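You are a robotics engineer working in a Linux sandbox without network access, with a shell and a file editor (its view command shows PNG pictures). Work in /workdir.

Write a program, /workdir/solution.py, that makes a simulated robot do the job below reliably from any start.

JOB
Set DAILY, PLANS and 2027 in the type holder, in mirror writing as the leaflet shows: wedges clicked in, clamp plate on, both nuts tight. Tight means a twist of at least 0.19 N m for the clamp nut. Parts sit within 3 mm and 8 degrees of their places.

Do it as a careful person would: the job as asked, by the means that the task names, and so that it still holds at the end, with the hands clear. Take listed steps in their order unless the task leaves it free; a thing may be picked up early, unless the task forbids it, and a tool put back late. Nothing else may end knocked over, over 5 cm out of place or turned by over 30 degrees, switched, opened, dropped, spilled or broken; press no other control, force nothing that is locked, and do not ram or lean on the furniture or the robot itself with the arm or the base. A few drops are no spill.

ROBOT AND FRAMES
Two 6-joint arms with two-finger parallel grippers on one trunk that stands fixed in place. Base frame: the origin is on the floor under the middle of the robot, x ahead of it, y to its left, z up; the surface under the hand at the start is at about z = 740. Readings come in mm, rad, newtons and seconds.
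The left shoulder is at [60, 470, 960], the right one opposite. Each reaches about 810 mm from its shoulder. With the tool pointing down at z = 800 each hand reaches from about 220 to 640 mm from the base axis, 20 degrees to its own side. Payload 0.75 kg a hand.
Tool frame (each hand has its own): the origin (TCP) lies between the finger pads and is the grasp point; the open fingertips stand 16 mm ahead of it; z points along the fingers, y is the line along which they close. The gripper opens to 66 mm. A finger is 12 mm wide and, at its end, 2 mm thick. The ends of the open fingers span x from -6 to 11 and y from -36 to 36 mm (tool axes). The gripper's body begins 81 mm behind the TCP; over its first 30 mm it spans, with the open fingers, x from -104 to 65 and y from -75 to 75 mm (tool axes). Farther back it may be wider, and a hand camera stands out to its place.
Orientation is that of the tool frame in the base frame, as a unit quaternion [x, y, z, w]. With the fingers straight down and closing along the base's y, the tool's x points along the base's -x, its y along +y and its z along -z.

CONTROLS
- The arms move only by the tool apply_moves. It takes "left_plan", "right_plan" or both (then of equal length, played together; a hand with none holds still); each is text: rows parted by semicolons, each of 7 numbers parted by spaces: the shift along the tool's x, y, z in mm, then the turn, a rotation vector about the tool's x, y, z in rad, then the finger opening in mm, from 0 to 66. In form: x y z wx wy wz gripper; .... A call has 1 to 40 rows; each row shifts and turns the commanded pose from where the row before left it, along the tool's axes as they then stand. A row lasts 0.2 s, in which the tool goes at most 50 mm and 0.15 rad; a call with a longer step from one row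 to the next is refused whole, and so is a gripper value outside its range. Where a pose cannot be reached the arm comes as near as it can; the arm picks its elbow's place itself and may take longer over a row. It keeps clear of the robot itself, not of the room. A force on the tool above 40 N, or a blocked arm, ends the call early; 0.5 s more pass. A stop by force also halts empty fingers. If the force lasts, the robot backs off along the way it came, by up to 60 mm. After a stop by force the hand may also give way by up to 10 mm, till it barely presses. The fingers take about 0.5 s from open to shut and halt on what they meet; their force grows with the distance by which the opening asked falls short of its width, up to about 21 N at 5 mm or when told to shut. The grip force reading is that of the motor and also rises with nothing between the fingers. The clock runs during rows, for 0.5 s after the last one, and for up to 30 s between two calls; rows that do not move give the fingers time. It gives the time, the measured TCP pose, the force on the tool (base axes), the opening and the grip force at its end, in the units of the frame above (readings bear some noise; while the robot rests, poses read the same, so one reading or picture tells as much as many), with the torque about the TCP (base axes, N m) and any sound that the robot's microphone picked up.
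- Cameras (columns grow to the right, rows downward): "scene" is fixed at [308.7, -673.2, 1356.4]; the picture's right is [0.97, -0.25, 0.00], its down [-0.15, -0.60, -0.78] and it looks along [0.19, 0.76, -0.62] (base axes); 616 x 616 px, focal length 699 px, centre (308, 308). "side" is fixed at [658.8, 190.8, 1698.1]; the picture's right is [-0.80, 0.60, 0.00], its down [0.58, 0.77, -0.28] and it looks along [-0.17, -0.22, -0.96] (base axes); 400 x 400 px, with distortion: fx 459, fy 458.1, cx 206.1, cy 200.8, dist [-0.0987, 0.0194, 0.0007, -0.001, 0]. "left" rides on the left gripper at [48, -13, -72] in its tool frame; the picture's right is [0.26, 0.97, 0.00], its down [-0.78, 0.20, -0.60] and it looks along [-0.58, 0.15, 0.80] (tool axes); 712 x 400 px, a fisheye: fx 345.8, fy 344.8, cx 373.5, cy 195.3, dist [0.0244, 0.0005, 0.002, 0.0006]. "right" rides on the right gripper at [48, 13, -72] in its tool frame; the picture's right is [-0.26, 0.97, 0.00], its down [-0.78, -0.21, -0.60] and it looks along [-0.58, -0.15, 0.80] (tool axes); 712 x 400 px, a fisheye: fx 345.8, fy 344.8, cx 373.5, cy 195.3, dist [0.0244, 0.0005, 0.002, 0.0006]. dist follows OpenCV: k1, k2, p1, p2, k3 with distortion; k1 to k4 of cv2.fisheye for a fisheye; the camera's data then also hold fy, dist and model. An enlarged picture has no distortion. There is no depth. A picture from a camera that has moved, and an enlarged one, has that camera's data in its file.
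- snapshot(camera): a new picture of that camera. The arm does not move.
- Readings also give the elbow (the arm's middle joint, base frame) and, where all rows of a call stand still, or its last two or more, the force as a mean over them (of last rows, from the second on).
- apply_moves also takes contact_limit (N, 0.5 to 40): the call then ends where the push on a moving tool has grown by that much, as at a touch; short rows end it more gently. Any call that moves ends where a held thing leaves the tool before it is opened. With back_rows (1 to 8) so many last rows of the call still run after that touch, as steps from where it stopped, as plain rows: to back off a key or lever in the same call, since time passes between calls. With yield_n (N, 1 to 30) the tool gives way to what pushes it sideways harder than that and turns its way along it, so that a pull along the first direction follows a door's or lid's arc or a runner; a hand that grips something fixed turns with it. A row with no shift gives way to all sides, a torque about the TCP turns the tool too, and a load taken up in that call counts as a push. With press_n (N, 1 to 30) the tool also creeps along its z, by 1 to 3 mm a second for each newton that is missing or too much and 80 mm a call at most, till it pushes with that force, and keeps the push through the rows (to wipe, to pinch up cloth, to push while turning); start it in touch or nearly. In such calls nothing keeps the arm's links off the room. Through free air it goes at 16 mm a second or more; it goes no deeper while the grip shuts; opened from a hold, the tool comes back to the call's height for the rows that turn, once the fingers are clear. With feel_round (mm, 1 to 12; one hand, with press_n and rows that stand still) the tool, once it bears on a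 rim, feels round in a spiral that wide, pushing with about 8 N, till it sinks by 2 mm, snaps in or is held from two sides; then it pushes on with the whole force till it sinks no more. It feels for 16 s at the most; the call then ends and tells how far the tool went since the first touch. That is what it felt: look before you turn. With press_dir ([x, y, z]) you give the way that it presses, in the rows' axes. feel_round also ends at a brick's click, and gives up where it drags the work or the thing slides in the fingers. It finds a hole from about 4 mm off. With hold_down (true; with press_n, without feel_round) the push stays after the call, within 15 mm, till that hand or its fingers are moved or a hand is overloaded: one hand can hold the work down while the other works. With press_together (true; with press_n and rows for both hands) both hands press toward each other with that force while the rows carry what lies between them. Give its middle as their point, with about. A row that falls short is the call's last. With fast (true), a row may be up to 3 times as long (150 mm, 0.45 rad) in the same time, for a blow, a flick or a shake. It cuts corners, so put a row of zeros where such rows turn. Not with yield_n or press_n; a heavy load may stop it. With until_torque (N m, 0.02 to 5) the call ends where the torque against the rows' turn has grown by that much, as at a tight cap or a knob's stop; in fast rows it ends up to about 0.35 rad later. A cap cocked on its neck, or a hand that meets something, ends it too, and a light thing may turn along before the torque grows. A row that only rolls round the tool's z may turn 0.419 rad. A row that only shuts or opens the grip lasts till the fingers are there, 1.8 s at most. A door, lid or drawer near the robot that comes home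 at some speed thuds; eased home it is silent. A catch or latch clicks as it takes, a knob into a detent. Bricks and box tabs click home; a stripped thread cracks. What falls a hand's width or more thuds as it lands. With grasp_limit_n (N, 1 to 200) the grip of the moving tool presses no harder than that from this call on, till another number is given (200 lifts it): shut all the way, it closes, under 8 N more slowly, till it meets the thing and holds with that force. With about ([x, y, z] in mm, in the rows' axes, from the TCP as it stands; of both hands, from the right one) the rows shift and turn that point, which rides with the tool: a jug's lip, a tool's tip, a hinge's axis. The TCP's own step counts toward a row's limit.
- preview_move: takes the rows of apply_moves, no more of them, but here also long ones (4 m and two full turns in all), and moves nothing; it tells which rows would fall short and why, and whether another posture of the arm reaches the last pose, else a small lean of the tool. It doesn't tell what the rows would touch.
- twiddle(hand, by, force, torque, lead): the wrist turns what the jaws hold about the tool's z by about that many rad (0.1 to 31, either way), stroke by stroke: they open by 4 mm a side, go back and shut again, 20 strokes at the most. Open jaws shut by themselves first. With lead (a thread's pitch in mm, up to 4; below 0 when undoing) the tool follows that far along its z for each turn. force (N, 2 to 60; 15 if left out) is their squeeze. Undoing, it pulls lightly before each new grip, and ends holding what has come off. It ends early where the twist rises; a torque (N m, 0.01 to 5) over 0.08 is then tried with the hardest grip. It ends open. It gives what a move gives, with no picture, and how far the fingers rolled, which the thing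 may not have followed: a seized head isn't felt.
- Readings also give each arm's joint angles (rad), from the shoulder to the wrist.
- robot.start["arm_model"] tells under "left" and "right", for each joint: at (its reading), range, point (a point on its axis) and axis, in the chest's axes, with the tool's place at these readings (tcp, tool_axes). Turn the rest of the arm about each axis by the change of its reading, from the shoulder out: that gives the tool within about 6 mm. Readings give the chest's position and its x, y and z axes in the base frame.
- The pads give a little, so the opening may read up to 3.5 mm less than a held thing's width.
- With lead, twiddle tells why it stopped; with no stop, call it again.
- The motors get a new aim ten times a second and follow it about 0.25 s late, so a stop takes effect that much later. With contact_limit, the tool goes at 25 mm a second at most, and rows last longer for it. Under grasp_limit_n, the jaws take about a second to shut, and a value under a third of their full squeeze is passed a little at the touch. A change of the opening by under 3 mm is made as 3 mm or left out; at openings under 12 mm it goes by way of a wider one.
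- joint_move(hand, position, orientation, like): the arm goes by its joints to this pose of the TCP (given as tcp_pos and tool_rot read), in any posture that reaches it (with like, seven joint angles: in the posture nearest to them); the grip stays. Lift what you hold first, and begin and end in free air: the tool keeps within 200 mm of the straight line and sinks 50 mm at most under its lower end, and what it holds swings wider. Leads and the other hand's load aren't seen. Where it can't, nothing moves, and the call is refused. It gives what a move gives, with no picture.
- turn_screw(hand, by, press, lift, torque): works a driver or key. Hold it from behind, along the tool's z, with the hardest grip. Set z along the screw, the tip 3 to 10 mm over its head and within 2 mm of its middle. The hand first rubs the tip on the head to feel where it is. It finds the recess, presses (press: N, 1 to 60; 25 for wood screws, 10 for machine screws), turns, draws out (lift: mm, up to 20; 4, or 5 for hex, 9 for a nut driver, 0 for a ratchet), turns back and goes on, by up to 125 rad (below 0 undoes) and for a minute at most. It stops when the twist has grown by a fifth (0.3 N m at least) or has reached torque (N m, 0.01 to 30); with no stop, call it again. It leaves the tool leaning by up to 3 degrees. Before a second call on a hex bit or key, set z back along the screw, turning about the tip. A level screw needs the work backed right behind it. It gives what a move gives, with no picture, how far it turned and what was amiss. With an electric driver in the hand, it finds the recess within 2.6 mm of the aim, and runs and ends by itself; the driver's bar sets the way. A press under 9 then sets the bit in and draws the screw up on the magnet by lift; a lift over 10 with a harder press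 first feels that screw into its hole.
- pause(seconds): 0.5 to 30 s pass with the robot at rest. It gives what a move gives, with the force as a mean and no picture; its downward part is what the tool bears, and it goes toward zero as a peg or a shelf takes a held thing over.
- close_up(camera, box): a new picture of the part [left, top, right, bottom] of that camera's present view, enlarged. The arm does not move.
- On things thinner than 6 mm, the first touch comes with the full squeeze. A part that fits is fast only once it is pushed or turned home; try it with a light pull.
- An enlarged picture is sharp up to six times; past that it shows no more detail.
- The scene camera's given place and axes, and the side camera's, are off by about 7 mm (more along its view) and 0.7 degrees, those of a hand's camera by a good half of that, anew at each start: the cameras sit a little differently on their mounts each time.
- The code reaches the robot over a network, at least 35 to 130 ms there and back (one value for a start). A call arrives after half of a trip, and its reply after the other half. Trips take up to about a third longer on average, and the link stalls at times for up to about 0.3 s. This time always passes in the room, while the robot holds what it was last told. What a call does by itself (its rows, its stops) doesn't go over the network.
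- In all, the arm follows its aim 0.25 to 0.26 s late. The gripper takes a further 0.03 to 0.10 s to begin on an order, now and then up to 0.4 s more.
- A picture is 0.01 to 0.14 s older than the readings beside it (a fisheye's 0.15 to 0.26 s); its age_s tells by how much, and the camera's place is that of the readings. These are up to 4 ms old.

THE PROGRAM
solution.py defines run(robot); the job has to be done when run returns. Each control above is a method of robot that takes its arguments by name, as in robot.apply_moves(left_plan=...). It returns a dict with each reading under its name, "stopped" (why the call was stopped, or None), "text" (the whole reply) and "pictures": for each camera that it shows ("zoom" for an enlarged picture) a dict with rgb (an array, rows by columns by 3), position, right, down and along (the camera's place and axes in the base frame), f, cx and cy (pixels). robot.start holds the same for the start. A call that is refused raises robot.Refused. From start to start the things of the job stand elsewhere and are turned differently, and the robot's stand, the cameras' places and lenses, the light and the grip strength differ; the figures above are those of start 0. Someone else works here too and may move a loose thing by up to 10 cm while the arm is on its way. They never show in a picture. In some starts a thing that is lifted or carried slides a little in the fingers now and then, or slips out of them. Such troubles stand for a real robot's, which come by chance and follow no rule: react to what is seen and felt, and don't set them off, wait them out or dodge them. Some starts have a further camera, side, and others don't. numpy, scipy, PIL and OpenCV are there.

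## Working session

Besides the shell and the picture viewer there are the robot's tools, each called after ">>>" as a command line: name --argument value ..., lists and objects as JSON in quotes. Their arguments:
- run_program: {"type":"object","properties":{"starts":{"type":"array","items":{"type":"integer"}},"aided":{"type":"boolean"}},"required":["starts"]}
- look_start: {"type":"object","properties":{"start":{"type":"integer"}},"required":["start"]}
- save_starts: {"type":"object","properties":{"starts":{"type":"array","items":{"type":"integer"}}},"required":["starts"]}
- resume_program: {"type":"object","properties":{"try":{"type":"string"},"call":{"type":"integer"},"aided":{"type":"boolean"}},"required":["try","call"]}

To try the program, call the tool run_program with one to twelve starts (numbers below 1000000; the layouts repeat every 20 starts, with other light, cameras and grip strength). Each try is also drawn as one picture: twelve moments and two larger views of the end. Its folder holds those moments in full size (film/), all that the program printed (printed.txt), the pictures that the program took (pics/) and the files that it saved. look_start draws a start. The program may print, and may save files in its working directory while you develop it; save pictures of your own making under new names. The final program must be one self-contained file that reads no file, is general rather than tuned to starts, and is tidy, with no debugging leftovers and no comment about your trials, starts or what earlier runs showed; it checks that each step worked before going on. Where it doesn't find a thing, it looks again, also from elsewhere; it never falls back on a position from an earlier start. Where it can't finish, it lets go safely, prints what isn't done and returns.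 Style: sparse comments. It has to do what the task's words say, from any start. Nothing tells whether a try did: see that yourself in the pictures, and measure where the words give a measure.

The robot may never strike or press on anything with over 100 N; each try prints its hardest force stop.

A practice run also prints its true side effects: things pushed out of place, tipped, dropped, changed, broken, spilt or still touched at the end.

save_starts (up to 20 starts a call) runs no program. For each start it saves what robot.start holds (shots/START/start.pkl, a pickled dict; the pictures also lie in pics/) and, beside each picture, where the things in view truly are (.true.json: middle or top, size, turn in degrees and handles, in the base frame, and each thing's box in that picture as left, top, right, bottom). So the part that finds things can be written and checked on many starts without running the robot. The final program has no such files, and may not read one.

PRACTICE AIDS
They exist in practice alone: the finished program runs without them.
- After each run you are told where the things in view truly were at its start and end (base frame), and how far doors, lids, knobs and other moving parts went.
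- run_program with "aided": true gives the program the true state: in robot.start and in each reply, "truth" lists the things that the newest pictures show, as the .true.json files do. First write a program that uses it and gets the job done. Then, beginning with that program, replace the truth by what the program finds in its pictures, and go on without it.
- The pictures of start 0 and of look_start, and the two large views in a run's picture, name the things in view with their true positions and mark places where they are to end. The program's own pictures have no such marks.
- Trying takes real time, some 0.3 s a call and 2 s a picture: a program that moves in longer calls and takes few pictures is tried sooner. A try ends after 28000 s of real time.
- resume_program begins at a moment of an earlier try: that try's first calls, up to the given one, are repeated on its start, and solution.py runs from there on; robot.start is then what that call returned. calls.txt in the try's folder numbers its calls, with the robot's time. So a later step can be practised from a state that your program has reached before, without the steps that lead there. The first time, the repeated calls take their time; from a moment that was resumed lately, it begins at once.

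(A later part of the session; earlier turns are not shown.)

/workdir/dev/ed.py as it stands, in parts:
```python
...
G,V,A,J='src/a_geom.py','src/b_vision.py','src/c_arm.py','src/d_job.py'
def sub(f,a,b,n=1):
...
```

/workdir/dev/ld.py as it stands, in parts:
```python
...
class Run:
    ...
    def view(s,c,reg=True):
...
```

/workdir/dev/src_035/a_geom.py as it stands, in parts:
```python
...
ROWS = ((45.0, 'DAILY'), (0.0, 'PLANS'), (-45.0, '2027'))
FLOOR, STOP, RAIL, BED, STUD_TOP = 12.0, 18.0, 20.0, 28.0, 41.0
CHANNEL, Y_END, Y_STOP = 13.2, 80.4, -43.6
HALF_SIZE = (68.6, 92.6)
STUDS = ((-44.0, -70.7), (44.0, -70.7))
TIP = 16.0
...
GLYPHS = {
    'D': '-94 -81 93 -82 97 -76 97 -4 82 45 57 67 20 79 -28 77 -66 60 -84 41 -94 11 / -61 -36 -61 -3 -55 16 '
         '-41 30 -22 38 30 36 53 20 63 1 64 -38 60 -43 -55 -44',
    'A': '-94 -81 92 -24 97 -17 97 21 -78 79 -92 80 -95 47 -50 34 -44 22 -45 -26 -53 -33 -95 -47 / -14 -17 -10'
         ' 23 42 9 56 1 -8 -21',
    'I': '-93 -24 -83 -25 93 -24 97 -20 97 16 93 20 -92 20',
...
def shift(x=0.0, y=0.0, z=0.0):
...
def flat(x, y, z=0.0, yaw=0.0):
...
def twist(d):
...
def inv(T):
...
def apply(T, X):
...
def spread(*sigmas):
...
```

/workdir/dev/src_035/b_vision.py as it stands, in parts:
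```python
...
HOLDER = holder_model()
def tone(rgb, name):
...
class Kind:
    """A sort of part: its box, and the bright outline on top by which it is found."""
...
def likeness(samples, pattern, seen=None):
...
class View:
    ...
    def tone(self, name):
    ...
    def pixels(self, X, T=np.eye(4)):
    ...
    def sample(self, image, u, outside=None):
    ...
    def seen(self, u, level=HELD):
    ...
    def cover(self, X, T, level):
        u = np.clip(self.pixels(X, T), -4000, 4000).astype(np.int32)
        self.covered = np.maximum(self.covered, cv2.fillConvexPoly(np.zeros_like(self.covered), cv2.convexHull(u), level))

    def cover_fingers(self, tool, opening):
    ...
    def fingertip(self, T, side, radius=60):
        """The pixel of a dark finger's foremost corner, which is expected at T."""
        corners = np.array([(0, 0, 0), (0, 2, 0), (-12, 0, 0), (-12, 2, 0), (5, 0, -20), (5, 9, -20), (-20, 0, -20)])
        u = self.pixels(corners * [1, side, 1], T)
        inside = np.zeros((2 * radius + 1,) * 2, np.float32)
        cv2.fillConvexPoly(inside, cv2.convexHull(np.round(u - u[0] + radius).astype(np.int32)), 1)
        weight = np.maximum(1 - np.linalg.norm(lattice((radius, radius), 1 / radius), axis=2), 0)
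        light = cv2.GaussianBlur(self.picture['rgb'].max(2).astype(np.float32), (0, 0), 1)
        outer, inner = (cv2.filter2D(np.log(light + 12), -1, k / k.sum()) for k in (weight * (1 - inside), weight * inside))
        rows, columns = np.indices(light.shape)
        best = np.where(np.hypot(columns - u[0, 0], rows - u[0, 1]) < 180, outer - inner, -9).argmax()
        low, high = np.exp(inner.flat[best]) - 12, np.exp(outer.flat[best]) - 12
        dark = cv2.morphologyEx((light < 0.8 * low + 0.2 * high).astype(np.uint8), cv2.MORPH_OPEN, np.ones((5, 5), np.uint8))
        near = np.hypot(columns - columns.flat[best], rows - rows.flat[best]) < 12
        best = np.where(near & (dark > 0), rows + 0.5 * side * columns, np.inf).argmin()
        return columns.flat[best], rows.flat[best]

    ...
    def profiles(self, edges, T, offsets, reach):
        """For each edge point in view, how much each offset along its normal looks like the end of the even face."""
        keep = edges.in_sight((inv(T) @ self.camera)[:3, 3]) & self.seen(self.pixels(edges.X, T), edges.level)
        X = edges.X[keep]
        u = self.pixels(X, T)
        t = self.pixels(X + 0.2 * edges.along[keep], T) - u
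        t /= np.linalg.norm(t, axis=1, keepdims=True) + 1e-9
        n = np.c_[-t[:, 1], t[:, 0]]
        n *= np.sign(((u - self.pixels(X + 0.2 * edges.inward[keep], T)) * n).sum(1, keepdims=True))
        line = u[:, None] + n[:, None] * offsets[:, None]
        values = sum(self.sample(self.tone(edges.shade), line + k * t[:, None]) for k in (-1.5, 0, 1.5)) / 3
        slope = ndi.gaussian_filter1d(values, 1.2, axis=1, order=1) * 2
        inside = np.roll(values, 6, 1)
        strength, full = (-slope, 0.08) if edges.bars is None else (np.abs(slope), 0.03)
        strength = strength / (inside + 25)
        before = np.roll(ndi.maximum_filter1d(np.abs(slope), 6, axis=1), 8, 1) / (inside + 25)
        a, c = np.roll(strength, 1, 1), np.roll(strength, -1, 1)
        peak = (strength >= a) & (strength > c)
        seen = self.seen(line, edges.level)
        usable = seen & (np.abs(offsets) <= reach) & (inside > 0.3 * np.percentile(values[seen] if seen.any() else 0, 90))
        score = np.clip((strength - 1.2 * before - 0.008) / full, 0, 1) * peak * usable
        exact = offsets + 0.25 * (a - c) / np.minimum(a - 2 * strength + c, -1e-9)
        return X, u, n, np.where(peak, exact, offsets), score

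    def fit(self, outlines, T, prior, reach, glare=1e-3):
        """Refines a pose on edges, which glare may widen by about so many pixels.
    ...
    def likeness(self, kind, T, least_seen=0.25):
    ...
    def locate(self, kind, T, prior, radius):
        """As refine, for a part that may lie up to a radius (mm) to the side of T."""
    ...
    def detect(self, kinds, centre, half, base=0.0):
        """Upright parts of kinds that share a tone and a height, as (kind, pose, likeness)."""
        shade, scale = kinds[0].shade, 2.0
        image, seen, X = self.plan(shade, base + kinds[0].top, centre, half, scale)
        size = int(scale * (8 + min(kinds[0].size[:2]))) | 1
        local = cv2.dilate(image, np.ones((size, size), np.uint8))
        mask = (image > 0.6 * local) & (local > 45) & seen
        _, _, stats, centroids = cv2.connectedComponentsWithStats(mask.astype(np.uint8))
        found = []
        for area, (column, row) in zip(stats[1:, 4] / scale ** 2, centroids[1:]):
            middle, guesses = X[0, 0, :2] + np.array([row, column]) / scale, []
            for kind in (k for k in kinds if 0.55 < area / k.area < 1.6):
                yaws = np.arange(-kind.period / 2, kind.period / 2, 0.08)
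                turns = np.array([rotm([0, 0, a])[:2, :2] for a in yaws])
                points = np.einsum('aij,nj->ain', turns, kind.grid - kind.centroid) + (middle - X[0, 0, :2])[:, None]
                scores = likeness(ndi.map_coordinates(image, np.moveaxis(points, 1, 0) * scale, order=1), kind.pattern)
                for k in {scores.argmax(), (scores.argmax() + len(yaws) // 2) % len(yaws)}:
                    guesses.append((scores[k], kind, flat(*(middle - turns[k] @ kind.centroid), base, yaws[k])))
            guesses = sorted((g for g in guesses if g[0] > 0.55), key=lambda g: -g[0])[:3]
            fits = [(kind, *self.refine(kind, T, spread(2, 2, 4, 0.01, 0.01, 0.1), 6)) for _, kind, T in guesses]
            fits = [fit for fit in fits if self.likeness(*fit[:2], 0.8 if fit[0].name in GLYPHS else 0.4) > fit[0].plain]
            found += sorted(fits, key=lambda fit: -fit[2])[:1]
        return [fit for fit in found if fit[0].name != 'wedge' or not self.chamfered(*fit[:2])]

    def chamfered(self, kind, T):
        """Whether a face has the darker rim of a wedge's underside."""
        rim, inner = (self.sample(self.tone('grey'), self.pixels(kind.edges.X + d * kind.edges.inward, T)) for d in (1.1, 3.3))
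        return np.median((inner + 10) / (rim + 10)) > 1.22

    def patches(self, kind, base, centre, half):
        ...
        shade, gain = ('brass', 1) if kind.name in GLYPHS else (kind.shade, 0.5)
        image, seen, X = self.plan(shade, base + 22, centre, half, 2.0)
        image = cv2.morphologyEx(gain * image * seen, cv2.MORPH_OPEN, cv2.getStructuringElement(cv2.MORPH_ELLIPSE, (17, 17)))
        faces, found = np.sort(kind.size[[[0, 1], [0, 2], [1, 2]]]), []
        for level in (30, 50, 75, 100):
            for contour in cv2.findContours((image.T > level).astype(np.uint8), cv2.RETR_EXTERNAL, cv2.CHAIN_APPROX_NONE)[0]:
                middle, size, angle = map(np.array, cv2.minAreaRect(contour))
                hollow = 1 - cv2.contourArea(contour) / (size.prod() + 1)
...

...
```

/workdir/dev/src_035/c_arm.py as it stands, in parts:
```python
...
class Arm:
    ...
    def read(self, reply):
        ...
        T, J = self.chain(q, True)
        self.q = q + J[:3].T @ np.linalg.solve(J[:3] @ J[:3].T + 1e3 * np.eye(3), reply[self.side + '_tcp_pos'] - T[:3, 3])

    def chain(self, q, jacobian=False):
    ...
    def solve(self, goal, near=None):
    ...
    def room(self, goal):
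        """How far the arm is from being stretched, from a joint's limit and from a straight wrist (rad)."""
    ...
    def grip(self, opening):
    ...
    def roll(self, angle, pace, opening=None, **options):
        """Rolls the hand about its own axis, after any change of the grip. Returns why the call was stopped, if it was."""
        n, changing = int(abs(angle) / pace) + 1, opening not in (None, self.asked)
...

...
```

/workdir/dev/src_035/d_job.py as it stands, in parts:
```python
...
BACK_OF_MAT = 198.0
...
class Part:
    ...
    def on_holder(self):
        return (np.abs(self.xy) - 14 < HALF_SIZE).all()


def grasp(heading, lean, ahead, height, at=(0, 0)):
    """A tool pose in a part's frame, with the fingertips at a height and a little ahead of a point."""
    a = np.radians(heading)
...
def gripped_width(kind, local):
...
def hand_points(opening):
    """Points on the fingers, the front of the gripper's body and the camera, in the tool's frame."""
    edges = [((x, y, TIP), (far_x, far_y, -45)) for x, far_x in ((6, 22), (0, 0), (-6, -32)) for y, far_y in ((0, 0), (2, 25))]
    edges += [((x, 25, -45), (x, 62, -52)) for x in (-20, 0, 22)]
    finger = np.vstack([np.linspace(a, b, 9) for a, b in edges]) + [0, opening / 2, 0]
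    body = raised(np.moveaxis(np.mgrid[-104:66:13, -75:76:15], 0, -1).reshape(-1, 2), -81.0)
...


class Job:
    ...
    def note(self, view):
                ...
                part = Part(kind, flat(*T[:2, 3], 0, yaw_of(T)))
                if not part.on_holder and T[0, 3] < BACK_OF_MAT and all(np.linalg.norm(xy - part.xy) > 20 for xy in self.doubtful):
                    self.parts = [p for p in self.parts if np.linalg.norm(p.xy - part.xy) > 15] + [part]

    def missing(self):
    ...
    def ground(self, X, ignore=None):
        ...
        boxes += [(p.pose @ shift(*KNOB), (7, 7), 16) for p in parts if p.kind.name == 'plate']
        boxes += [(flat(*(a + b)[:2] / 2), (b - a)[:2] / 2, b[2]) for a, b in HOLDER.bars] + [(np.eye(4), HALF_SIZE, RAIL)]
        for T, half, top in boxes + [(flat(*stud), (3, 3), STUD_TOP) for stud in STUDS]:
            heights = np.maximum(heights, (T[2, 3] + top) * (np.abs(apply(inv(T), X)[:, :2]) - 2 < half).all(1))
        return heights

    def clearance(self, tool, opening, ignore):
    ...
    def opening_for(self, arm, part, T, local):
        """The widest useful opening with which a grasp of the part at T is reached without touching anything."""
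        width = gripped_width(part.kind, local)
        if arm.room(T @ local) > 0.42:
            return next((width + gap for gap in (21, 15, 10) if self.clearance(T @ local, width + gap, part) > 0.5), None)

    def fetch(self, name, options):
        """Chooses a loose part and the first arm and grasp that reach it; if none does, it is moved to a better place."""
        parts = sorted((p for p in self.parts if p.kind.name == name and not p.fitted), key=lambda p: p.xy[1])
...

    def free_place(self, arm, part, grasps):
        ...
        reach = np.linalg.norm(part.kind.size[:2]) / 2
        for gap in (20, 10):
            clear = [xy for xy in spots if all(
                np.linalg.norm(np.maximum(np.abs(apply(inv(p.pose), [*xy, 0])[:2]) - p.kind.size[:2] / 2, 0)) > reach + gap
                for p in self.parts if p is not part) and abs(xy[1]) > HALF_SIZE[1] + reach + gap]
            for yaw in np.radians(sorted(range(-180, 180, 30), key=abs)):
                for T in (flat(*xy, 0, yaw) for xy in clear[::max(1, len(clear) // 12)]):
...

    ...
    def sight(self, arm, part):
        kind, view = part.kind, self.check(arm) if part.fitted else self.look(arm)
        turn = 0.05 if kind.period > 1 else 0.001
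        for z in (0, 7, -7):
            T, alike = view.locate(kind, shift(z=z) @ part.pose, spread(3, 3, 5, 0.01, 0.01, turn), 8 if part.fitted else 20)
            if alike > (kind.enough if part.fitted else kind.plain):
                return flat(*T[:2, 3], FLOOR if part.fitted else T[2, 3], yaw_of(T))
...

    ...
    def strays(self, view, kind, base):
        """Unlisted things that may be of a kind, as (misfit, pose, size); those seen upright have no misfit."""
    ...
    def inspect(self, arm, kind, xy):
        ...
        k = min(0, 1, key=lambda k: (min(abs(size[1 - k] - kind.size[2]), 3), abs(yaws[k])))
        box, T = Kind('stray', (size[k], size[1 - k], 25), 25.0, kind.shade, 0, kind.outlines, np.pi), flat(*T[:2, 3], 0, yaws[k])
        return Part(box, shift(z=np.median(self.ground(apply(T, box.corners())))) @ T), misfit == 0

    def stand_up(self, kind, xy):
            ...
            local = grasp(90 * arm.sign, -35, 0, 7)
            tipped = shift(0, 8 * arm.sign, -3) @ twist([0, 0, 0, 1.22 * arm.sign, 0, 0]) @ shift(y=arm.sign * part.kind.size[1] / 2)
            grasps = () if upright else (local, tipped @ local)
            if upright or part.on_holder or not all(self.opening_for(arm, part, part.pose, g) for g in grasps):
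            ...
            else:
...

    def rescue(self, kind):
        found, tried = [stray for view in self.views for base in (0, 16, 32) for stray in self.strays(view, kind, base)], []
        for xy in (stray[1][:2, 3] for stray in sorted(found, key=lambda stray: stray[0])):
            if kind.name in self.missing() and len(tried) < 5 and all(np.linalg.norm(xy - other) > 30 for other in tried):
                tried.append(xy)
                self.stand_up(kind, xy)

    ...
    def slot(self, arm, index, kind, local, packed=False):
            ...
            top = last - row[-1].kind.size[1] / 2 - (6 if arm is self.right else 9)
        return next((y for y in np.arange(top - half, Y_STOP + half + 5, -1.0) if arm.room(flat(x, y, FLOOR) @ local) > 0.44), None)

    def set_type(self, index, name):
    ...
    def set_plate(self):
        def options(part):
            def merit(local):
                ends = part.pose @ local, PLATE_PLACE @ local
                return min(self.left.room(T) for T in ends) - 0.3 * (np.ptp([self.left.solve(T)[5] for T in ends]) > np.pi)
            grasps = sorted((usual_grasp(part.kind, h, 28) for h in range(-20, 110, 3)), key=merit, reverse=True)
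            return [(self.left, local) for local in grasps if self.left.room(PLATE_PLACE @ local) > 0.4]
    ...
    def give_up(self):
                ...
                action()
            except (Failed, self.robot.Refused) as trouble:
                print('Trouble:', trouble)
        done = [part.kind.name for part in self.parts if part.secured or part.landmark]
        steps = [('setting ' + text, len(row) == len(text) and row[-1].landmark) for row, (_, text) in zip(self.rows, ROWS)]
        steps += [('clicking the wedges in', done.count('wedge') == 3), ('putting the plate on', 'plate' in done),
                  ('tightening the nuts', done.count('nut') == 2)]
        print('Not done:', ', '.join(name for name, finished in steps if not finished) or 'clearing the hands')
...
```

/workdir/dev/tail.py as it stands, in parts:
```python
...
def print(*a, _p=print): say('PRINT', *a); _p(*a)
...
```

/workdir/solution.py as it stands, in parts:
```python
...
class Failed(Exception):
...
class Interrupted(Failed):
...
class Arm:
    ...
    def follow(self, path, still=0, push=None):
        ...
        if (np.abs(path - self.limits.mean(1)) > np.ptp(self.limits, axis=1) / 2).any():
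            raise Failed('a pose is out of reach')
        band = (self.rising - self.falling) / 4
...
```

```bash
cd /workdir && cat dev/ed.py && cat > /tmp/t1.py <<'EOF'
exec(open('dev/ed.py').read())
sub(V,"""        self.covered = np.maximum(self.covered, cv2.fillConvexPoly(np.zeros_like(self.covered), cv2.convexHull(u), level))
""","""        patch = cv2.fillConvexPoly(np.zeros_like(self.covered), cv2.convexHull(u), level)
        self.covered = np.maximum(self.covered, patch)
""")
sub(V,"""        outer, inner = (cv2.filter2D(np.log(light + 12), -1, k / k.sum()) for k in (weight * (1 - inside), weight * inside))
""","""        kernels = weight * (1 - inside), weight * inside
        outer, inner = (cv2.filter2D(np.log(light + 12), -1, k / k.sum()) for k in kernels)
""")
sub(V,"""        dark = cv2.morphologyEx((light < 0.8 * low + 0.2 * high).astype(np.uint8), cv2.MORPH_OPEN, np.ones((5, 5), np.uint8))
""","""        dark = (light < 0.8 * low + 0.2 * high).astype(np.uint8)
        dark = cv2.morphologyEx(dark, cv2.MORPH_OPEN, np.ones((5, 5), np.uint8))
""")
sub(V,"""        usable = seen & (np.abs(offsets) <= reach) & (inside > 0.3 * np.percentile(values[seen] if seen.any() else 0, 90))
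""","""        bright = np.percentile(values[seen] if seen.any() else 0, 90)
        usable = seen & (np.abs(offsets) <= reach) & (inside > 0.3 * bright)
""")
sub(V,"""            fits = [fit for fit in fits if self.likeness(*fit[:2], 0.8 if fit[0].name in GLYPHS else 0.4) > fit[0].plain]
""","""            fits = [f for f in fits if self.likeness(*f[:2], 0.8 if f[0].name in GLYPHS else 0.4) > f[0].plain]
""")
sub(V,"""        rim, inner = (self.sample(self.tone('grey'), self.pixels(kind.edges.X + d * kind.edges.inward, T)) for d in (1.1, 3.3))
""","""        rings = (kind.edges.X + d * kind.edges.inward for d in (1.1, 3.3))
        rim, inner = (self.sample(self.tone('grey'), self.pixels(ring, T)) for ring in rings)
""")
sub(V,"""        image = cv2.morphologyEx(gain * image * seen, cv2.MORPH_OPEN, cv2.getStructuringElement(cv2.MORPH_ELLIPSE, (17, 17)))
""","""        disc = cv2.getStructuringElement(cv2.MORPH_ELLIPSE, (17, 17))
        image = cv2.morphologyEx(gain * image * seen, cv2.MORPH_OPEN, disc)
""")
sub(V,"""            for contour in cv2.findContours((image.T > level).astype(np.uint8), cv2.RETR_EXTERNAL, cv2.CHAIN_APPROX_NONE)[0]:
""","""            mask = (image.T > level).astype(np.uint8)
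            for contour in cv2.findContours(mask, cv2.RETR_EXTERNAL, cv2.CHAIN_APPROX_NONE)[0]:
""")
sub(A,"""        self.q = q + J[:3].T @ np.linalg.solve(J[:3] @ J[:3].T + 1e3 * np.eye(3), reply[self.side + '_tcp_pos'] - T[:3, 3])
""","""        rest = reply[self.side + '_tcp_pos'] - T[:3, 3]
        self.q = q + J[:3].T @ np.linalg.solve(J[:3] @ J[:3].T + 1e3 * np.eye(3), rest)
""")
sub(A,'''"""Rolls the hand about its own axis, after any change of the grip. Returns why the call was stopped, if it was."""''',
 '''"""Rolls the hand about its own axis, after any change of the grip. Returns why it was stopped, if it was."""''')
sub(J,"""    edges = [((x, y, TIP), (far_x, far_y, -45)) for x, far_x in ((6, 22), (0, 0), (-6, -32)) for y, far_y in ((0, 0), (2, 25))]
""","""    edges = [((x, y, TIP), (far_x, far_y, -45))
             for x, far_x in ((6, 22), (0, 0), (-6, -32)) for y, far_y in ((0, 0), (2, 25))]
""")
sub(J,"""                if not part.on_holder and T[0, 3] < BACK_OF_MAT and all(np.linalg.norm(xy - part.xy) > 20 for xy in self.doubtful):
""","""                doubted = any(np.linalg.norm(xy - part.xy) <= 20 for xy in self.doubtful)
                if not part.on_holder and T[0, 3] < BACK_OF_MAT and not doubted:
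""")
sub(J,"""        boxes += [(flat(*(a + b)[:2] / 2), (b - a)[:2] / 2, b[2]) for a, b in HOLDER.bars] + [(np.eye(4), HALF_SIZE, RAIL)]
        for T, half, top in boxes + [(flat(*stud), (3, 3), STUD_TOP) for stud in STUDS]:
""","""        boxes += [(flat(*(a + b)[:2] / 2), (b - a)[:2] / 2, b[2]) for a, b in HOLDER.bars]
        boxes += [(np.eye(4), HALF_SIZE, RAIL)] + [(flat(*stud), (3, 3), STUD_TOP) for stud in STUDS]
        for T, half, top in boxes:
""")
sub(J,"""        width = gripped_width(part.kind, local)
        if arm.room(T @ local) > 0.42:
            return next((width + gap for gap in (21, 15, 10) if self.clearance(T @ local, width + gap, part) > 0.5), None)
""","""        openings = gripped_width(part.kind, local) + np.array([21, 15, 10])
        if arm.room(T @ local) > 0.42:
            return next((opening for opening in openings if self.clearance(T @ local, opening, part) > 0.5), None)
""")
sub(J,'''"""Chooses a loose part and the first arm and grasp that reach it; if none does, it is moved to a better place."""''',
'''"""Chooses a loose part and the first arm and grasp that reach it; if none does, the part is moved first."""''')
sub(J,"""        for gap in (20, 10):
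            clear = [xy for xy in spots if all(
                np.linalg.norm(np.maximum(np.abs(apply(inv(p.pose), [*xy, 0])[:2]) - p.kind.size[:2] / 2, 0)) > reach + gap
                for p in self.parts if p is not part) and abs(xy[1]) > HALF_SIZE[1] + reach + gap]
""","""        for gap in (20, 10):
            clear = [xy for xy in spots if abs(xy[1]) > HALF_SIZE[1] + reach + gap
                     and all(p.distance(xy) > reach + gap for p in self.parts if p is not part)]
""")
sub(J,"""        return (np.abs(self.xy) - 14 < HALF_SIZE).all()
""","""        return (np.abs(self.xy) - 14 < HALF_SIZE).all()

    def distance(self, xy):
        return np.linalg.norm(np.maximum(np.abs(apply(inv(self.pose), [*xy, 0])[:2]) - self.kind.size[:2] / 2, 0))
""")
sub(J,"""        turn = 0.05 if kind.period > 1 else 0.001
        for z in (0, 7, -7):
            T, alike = view.locate(kind, shift(z=z) @ part.pose, spread(3, 3, 5, 0.01, 0.01, turn), 8 if part.fitted else 20)
""","""        prior = spread(3, 3, 5, 0.01, 0.01, 0.05 if kind.period > 1 else 0.001)
        for z in (0, 7, -7):
            T, alike = view.locate(kind, shift(z=z) @ part.pose, prior, 8 if part.fitted else 20)
""")
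sub(J,"""        box, T = Kind('stray', (size[k], size[1 - k], 25), 25.0, kind.shade, 0, kind.outlines, np.pi), flat(*T[:2, 3], 0, yaws[k])
""","""        box = Kind('stray', (size[k], size[1 - k], 25), 25.0, kind.shade, 0, kind.outlines, np.pi)
        T = flat(*T[:2, 3], 0, yaws[k])
""")
sub(J,"""            tipped = shift(0, 8 * arm.sign, -3) @ twist([0, 0, 0, 1.22 * arm.sign, 0, 0]) @ shift(y=arm.sign * part.kind.size[1] / 2)
""","""            tipped = twist([0, 8 * arm.sign, -3, 1.22 * arm.sign, 0, 0]) @ shift(y=arm.sign * part.kind.size[1] / 2)
""")
sub(J,"""        found, tried = [stray for view in self.views for base in (0, 16, 32) for stray in self.strays(view, kind, base)], []
        for xy in (stray[1][:2, 3] for stray in sorted(found, key=lambda stray: stray[0])):
            if kind.name in self.missing() and len(tried) < 5 and all(np.linalg.norm(xy - other) > 30 for other in tried):
""","""        found = [stray for view in self.views for base in (0, 16, 32) for stray in self.strays(view, kind, base)]
        tried = []
        for xy in (stray[1][:2, 3] for stray in sorted(found, key=lambda stray: stray[0])):
            if kind.name in self.missing() and len(tried) < 5 and all(np.linalg.norm(xy - old) > 30 for old in tried):
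""")
sub(J,"""        return next((y for y in np.arange(top - half, Y_STOP + half + 5, -1.0) if arm.room(flat(x, y, FLOOR) @ local) > 0.44), None)
""","""        places = np.arange(top - half, Y_STOP + half + 5, -1.0)
        return next((y for y in places if arm.room(flat(x, y, FLOOR) @ local) > 0.44), None)
""")
sub(J,"""                return min(self.left.room(T) for T in ends) - 0.3 * (np.ptp([self.left.solve(T)[5] for T in ends]) > np.pi)
""","""                roll = np.ptp([self.left.solve(T)[5] for T in ends])
                return min(self.left.room(T) for T in ends) - 0.3 * (roll > np.pi)
""")
sub(J,"""        steps = [('setting ' + text, len(row) == len(text) and row[-1].landmark) for row, (_, text) in zip(self.rows, ROWS)]
""","""        steps = [('setting ' + text, len(row) == len(text) and row[-1].landmark)
                 for row, (_, text) in zip(self.rows, ROWS)]
""")
sub(J,"""            except (Failed, self.robot.Refused) as trouble:
                print('Trouble:', trouble)
        done""","""            except Exception as trouble:
                print('Trouble:', trouble)
        done""")
sub(J,"""            except (Failed, self.robot.Refused) as trouble:
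                print('Trouble:', trouble)
                progress""","""            except Exception as trouble:
                print('Trouble:', trouble)
                progress""")
EOF
python3 /tmp/t1.py && awk 'length>120{print FILENAME":"FNR": "length}' src/*.py; grep -n "Interrupted" src/*.py; cat dev/tail.py | head -120
```

```text
import re
G,V,A,J='src/a_geom.py','src/b_vision.py','src/c_arm.py','src/d_job.py'
def sub(f,a,b,n=1):
    s=open(f).read(); assert s.count(a)>=1,(f,a); assert n!=1 or s.count(a)==1,(f,a,s.count(a)); open(f,'w').write(s.replace(a,b))
def block(f,name,new):
    s=open(f).read()
    m=re.search(r'    def %s\(.*?(?=\n    def |\n    @|\n    # |\n\n\ndef |\n\n\nclass |\Z)'%name,s,re.S); assert m,name
    open(f,'w').write(s[:m.start()]+new.strip('\n')+('\n' if s[m.end():].startswith('\n    ') or m.end()==len(s) else '')+s[m.end():])
src/c_arm.py:15:class Interrupted(Failed):
src/c_arm.py:107:                raise Interrupted(self.reply['stopped'] or 'a pose was out of reach')


# ---- dev hooks ----
import pickle, time, traceback, base64, zlib, io
np.set_printoptions(precision=1, suppress=True, linewidth=200, floatmode='fixed')
REAL = []
LOG, TEXT, COUNT, JOB, CHECK = [], [], [0], [None], {}
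def say(*a):
    TEXT.append('%4d ' % COUNT[0] + ' '.join(('%.2f' % v if isinstance(v, float) else str(v)) for v in a))
def fmt(T):
    return '%s %s' % (T[:3, 3], np.degrees(rotv(T[:3, :3])))
class Proxy:
    def __init__(s, r): s.r, s.start, s.Refused = r, r.start, r.Refused
    def __getattr__(s, name):
        f = getattr(s.r, name)
        def call(**k):
            t=time.time(); o = f(**k); COUNT[0] += 1; REAL.append((COUNT[0], name, round(time.time()-t,1), o.get('t')))
            LOG.append(('call', COUNT[0], name, k, {a: b for a, b in o.items() if a != 'pictures'}))
            extra = [l for l in o.get('text', '').split('\n') if l and not l.startswith(('t:', 'left_', 'right_', 'chest', 'left joints', 'right joints', 'stops so far'))]
            if o.get('stopped') or (extra and name not in ('snapshot', 'close_up')): say('  >>', name, o.get('stopped'), '|'.join(extra)[:400])
            return o
        return call
def hook(cls, name, before=None, after=None):
    f = getattr(cls, name, None)
    if f is None: return
    def g(s, *a, **k):
        m = before(s, *a, **k) if before else None
        o = f(s, *a, **k)
        if after: after(s, m, o, *a, **k)
        return o
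    setattr(cls, name, g)
def _fb(s, path, still=0, push=None): return s.q.copy(), s.rising.copy(), s.falling.copy()
def _fa(s, m, o, path, still=0, push=None):
    free = push is None
    LOG.append(('follow', COUNT[0], s.side, dict(q0=m[0], rising=m[1], falling=m[2], path=np.array(path), q=s.q.copy(), qc=s.inverse(s.command, s.q), way=s.way.copy(), free=free, asked=s.asked, opening=s.opening)))
    T = s.tool; G = s.tool_at(path[-1])
    say('   mv', s.side[0], len(path), 'tip', apply(T, FINGERTIPS), 'err', apply(T, FINGERTIPS) - apply(G, FINGERTIPS), 'dq', np.round((s.q - path[-1]) * 1e3).astype(int), *(() if free else ('C', s.reply[s.side + '_contact_force'], 'part', (T @ s.held)[:3, 3] if s.part else '')))
hook(Arm, 'follow', _fb, _fa)
def _la(s, m, o, box=None):
    if not hasattr(s, 'm0'): s.m0 = inv(s.chain(s.q)) @ stated_pose(o.picture)
    dd = stated_pose(o.picture)[:3, 3] - (s.chain(s.q) @ s.m0)[:3, 3]
    say('  look', s.side[0], box or '', dd if np.abs(dd).max() > 0.35 else '')
    LOG.append(('look', COUNT[0], s.side, dict(camera=o.camera.copy(), mount=s.mount.copy(), q=s.q.copy(), state=s.state.copy(), cov=s.cov.copy(), opening=s.opening, box=box)))
hook(Arm, 'look', None, _la)
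FITS = []
hook(View, 'fit', None, lambda s, m, o, edges, *a, **k: FITS.append(o) if edges[0] is HOLDER else None)
def _ra(s, m, o, view, *a, **k):
    T = s.tool; b = max(FITS, key=lambda f: f[2]) if FITS else (0, 0, 0, 0.0); FITS.clear()
    LOG.append(('reg', COUNT[0], s.side, dict(camera=view.camera.copy(), covered=cv2.imencode('.png', view.covered)[1], ok=o, fit=b, q=s.q.copy(), before=m, after=T, mount=s.mount.copy())))
    say('  reg', s.side[0], o, b[2], float(b[3]), 'd', apply(T, FINGERTIPS) - apply(m, FINGERTIPS), np.degrees(rotv(T[:3, :3] @ m[:3, :3].T)))
hook(Arm, 'register', lambda s, *a, **k: s.tool, _ra)
hook(Arm, 'calibrate', None, lambda s, m, o, v: say('  cal', s.side, o, s.mount[:3, 3]))
hook(Arm, 'grip', None, lambda s, m, o, g, *a, **k: say('  grip', s.side[0], g, s.opening, s.reply[s.side + '_gripper_force'], apply(s.tool, FINGERTIPS)))
hook(Arm, 'roll', None, lambda s, m, o, a, *b, **k: say('  roll', float(a), 'q %.2f lead %.0f' % (s.q[5], 1e3 * (s.inverse(s.command, s.q) - s.q)[5]), 'tip', apply(s.tool, FINGERTIPS), 'M %.2f' % s.reply[s.side + '_moment'][2], s.opening))
hook(Arm, 'lift_off', None, lambda s, m, o, *a: say('  lift tip', apply(s.tool, FINGERTIPS)))
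hook(Arm, 'settle', None, lambda s, m, o, *a, **k: say('   settled', float(o)) if o > 1 else None)
DEPTH = [0]
def _db(s, *a, **k): DEPTH[0] += 1
def _da(s, m, o, *a, **k):
    DEPTH[0] -= 1
    if o: say('  det', '; '.join('%s %s %.0f %.2f' % (f[0].name, f[1][:3, 3], np.degrees(yaw_of(f[1])), f[2]) for f in o))
hook(View, 'detect', _db, _da)
hook(View, 'refine', None, lambda s, m, o, kind, T, *a, **k: None if DEPTH[0] else say('  fit', kind.name, fmt(o[0]), 'moved', o[0][:3, 3] - T[:3, 3], float(o[1])))
def dump(job):
    def plain(o):
        if isinstance(o, Kind): return ('@kind', o.name)
        if isinstance(o, Part): return ('@part', next(i for i, p in enumerate(allparts) if p is o))
        if isinstance(o, Edges): return ('@edges', vars(o))
        if isinstance(o, Arm): return ('@arm', o.side)
        if isinstance(o, list): return [plain(v) for v in o]
        if isinstance(o, tuple): return tuple(plain(v) for v in o)
        if isinstance(o, dict): return {k: plain(v) for k, v in o.items()}
        return o
    allparts = list(job.parts)
    skip = ('robot', 'reply', 'left', 'right', 'views')
    d = lambda o: {k: plain(v) for k, v in vars(o).items() if k not in skip}
    return pickle.dumps(dict(job=d(job), parts=[d(p) for p in allparts], left=d(job.left), right=d(job.right)))
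def load(blob, robot):
    S = pickle.loads(blob); job = Job.__new__(Job); job.robot = robot; job.views = []; job.doubtful = []
    parts = [Part.__new__(Part) for _ in S['parts']]; job.left, job.right = Arm.__new__(Arm), Arm.__new__(Arm)
    def rich(o):
        if isinstance(o, tuple) and len(o) == 2 and isinstance(o[0], str) and o[0][:1] == '@':
            if o[0] == '@edges':
                e = Edges.__new__(Edges); vars(e).update(o[1]); return e
            return KINDS[o[1]] if o[0] == '@kind' else parts[o[1]] if o[0] == '@part' else getattr(job, o[1])
        if isinstance(o, list): return [rich(v) for v in o]
        if isinstance(o, tuple): return tuple(rich(v) for v in o)
        if isinstance(o, dict): return {k: rich(v) for k, v in o.items()}
        return o
    for o, d in [(job, S['job']), (job.left, S['left']), (job.right, S['right'])] + list(zip(parts, S['parts'])): vars(o).update(rich(d))
    for p in parts: vars(p).setdefault('landmark', None); vars(p).setdefault('secured', False); vars(p).setdefault('turned', 0.0)
    for a in (job.left, job.right): vars(a).setdefault('part', None); vars(a).setdefault('snaps', 0); vars(a).setdefault('calibrated', True); a.robot = robot; a.read(robot.start)
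    return job
def mark(name):
    def before(s, *a, **k):
        JOB[0] = s
        say('==', name, *[getattr(v, 'side', getattr(getattr(v, 'kind', v), 'name', v)) for v in a if not isinstance(v, np.ndarray)])
        try: CHECK[COUNT[0]] = dump(s)
        except Exception as e: say('nodump', e)
    return before
for _n, _f in list(vars(Job).items()):
    if callable(_f) and _n[0] != '_' and _n not in QUIET: hook(Job, _n, mark(_n))
def _rb(s):
    if s.parts:
        for cam, box in (('scene', [150, 130, 616, 596]),):
            s.robot.close_up(camera=cam, box=box)
        for a in (s.left, s.right):
            if a.part: a.look()
hook(Job, 'recover', _rb)
_run = run
def print(*a, _p=print): say('PRINT', *a); _p(*a)
def run(robot):
    P = Proxy(robot); t0 = time.time()
    try:
        if RESUME:
            COUNT[0] = RESUME[0]
            JOB[0] = load(zlib.decompress(base64.b64decode(RESUME[1])), P); experiment(JOB[0])
        elif 'experiment' in globals(): experiment(Job(P))
        else: _run(P)
    except Exception:
```

```bash
cd /workdir && cat > /tmp/t2.py <<'EOF'
exec(open('dev/ed.py').read())
sub(A,"""class Interrupted(Failed):
    pass


""","")
sub(A,"raise Interrupted(","raise Failed(")
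EOF
python3 /tmp/t2.py && python3 dev/build.py --final && python3 dev/unused.py; wc solution.py; grep -n "#" solution.py | cut -c1-140; head -5 runs/035_start1024/calls.txt | cut -c1-250; ls runs/035_start1024; cp solution.py dev/final_036.py
```

```text
once: []
long lines 0 120
 1527  9988 77472 solution.py
24:# Outlines of the mirrored type faces, in tenths of a millimetre.
125:# What may cover a spot in a picture; an outline is looked for under everything up to its own level.
488:# How far a joint's command has to lead it when it rises and when it falls, and by how much that may vary.
514:        # Joint offsets, the holder's place and yaw in the base frame, and a local error of the tool.
812:    # Getting about and seeing
942:    # Taking and letting go
1081:    # Parts that have fallen
1146:    # The channels
1308:    # The clamp
1 0.8 s joint_move
2 1.6 s joint_move
3 6.1 s apply_moves
4 6.9 s joint_move
5 11.5 s apply_moves
calls.txt
film
film.png
log.pkl
log.txt
pics
printed.txt
solution.py
```

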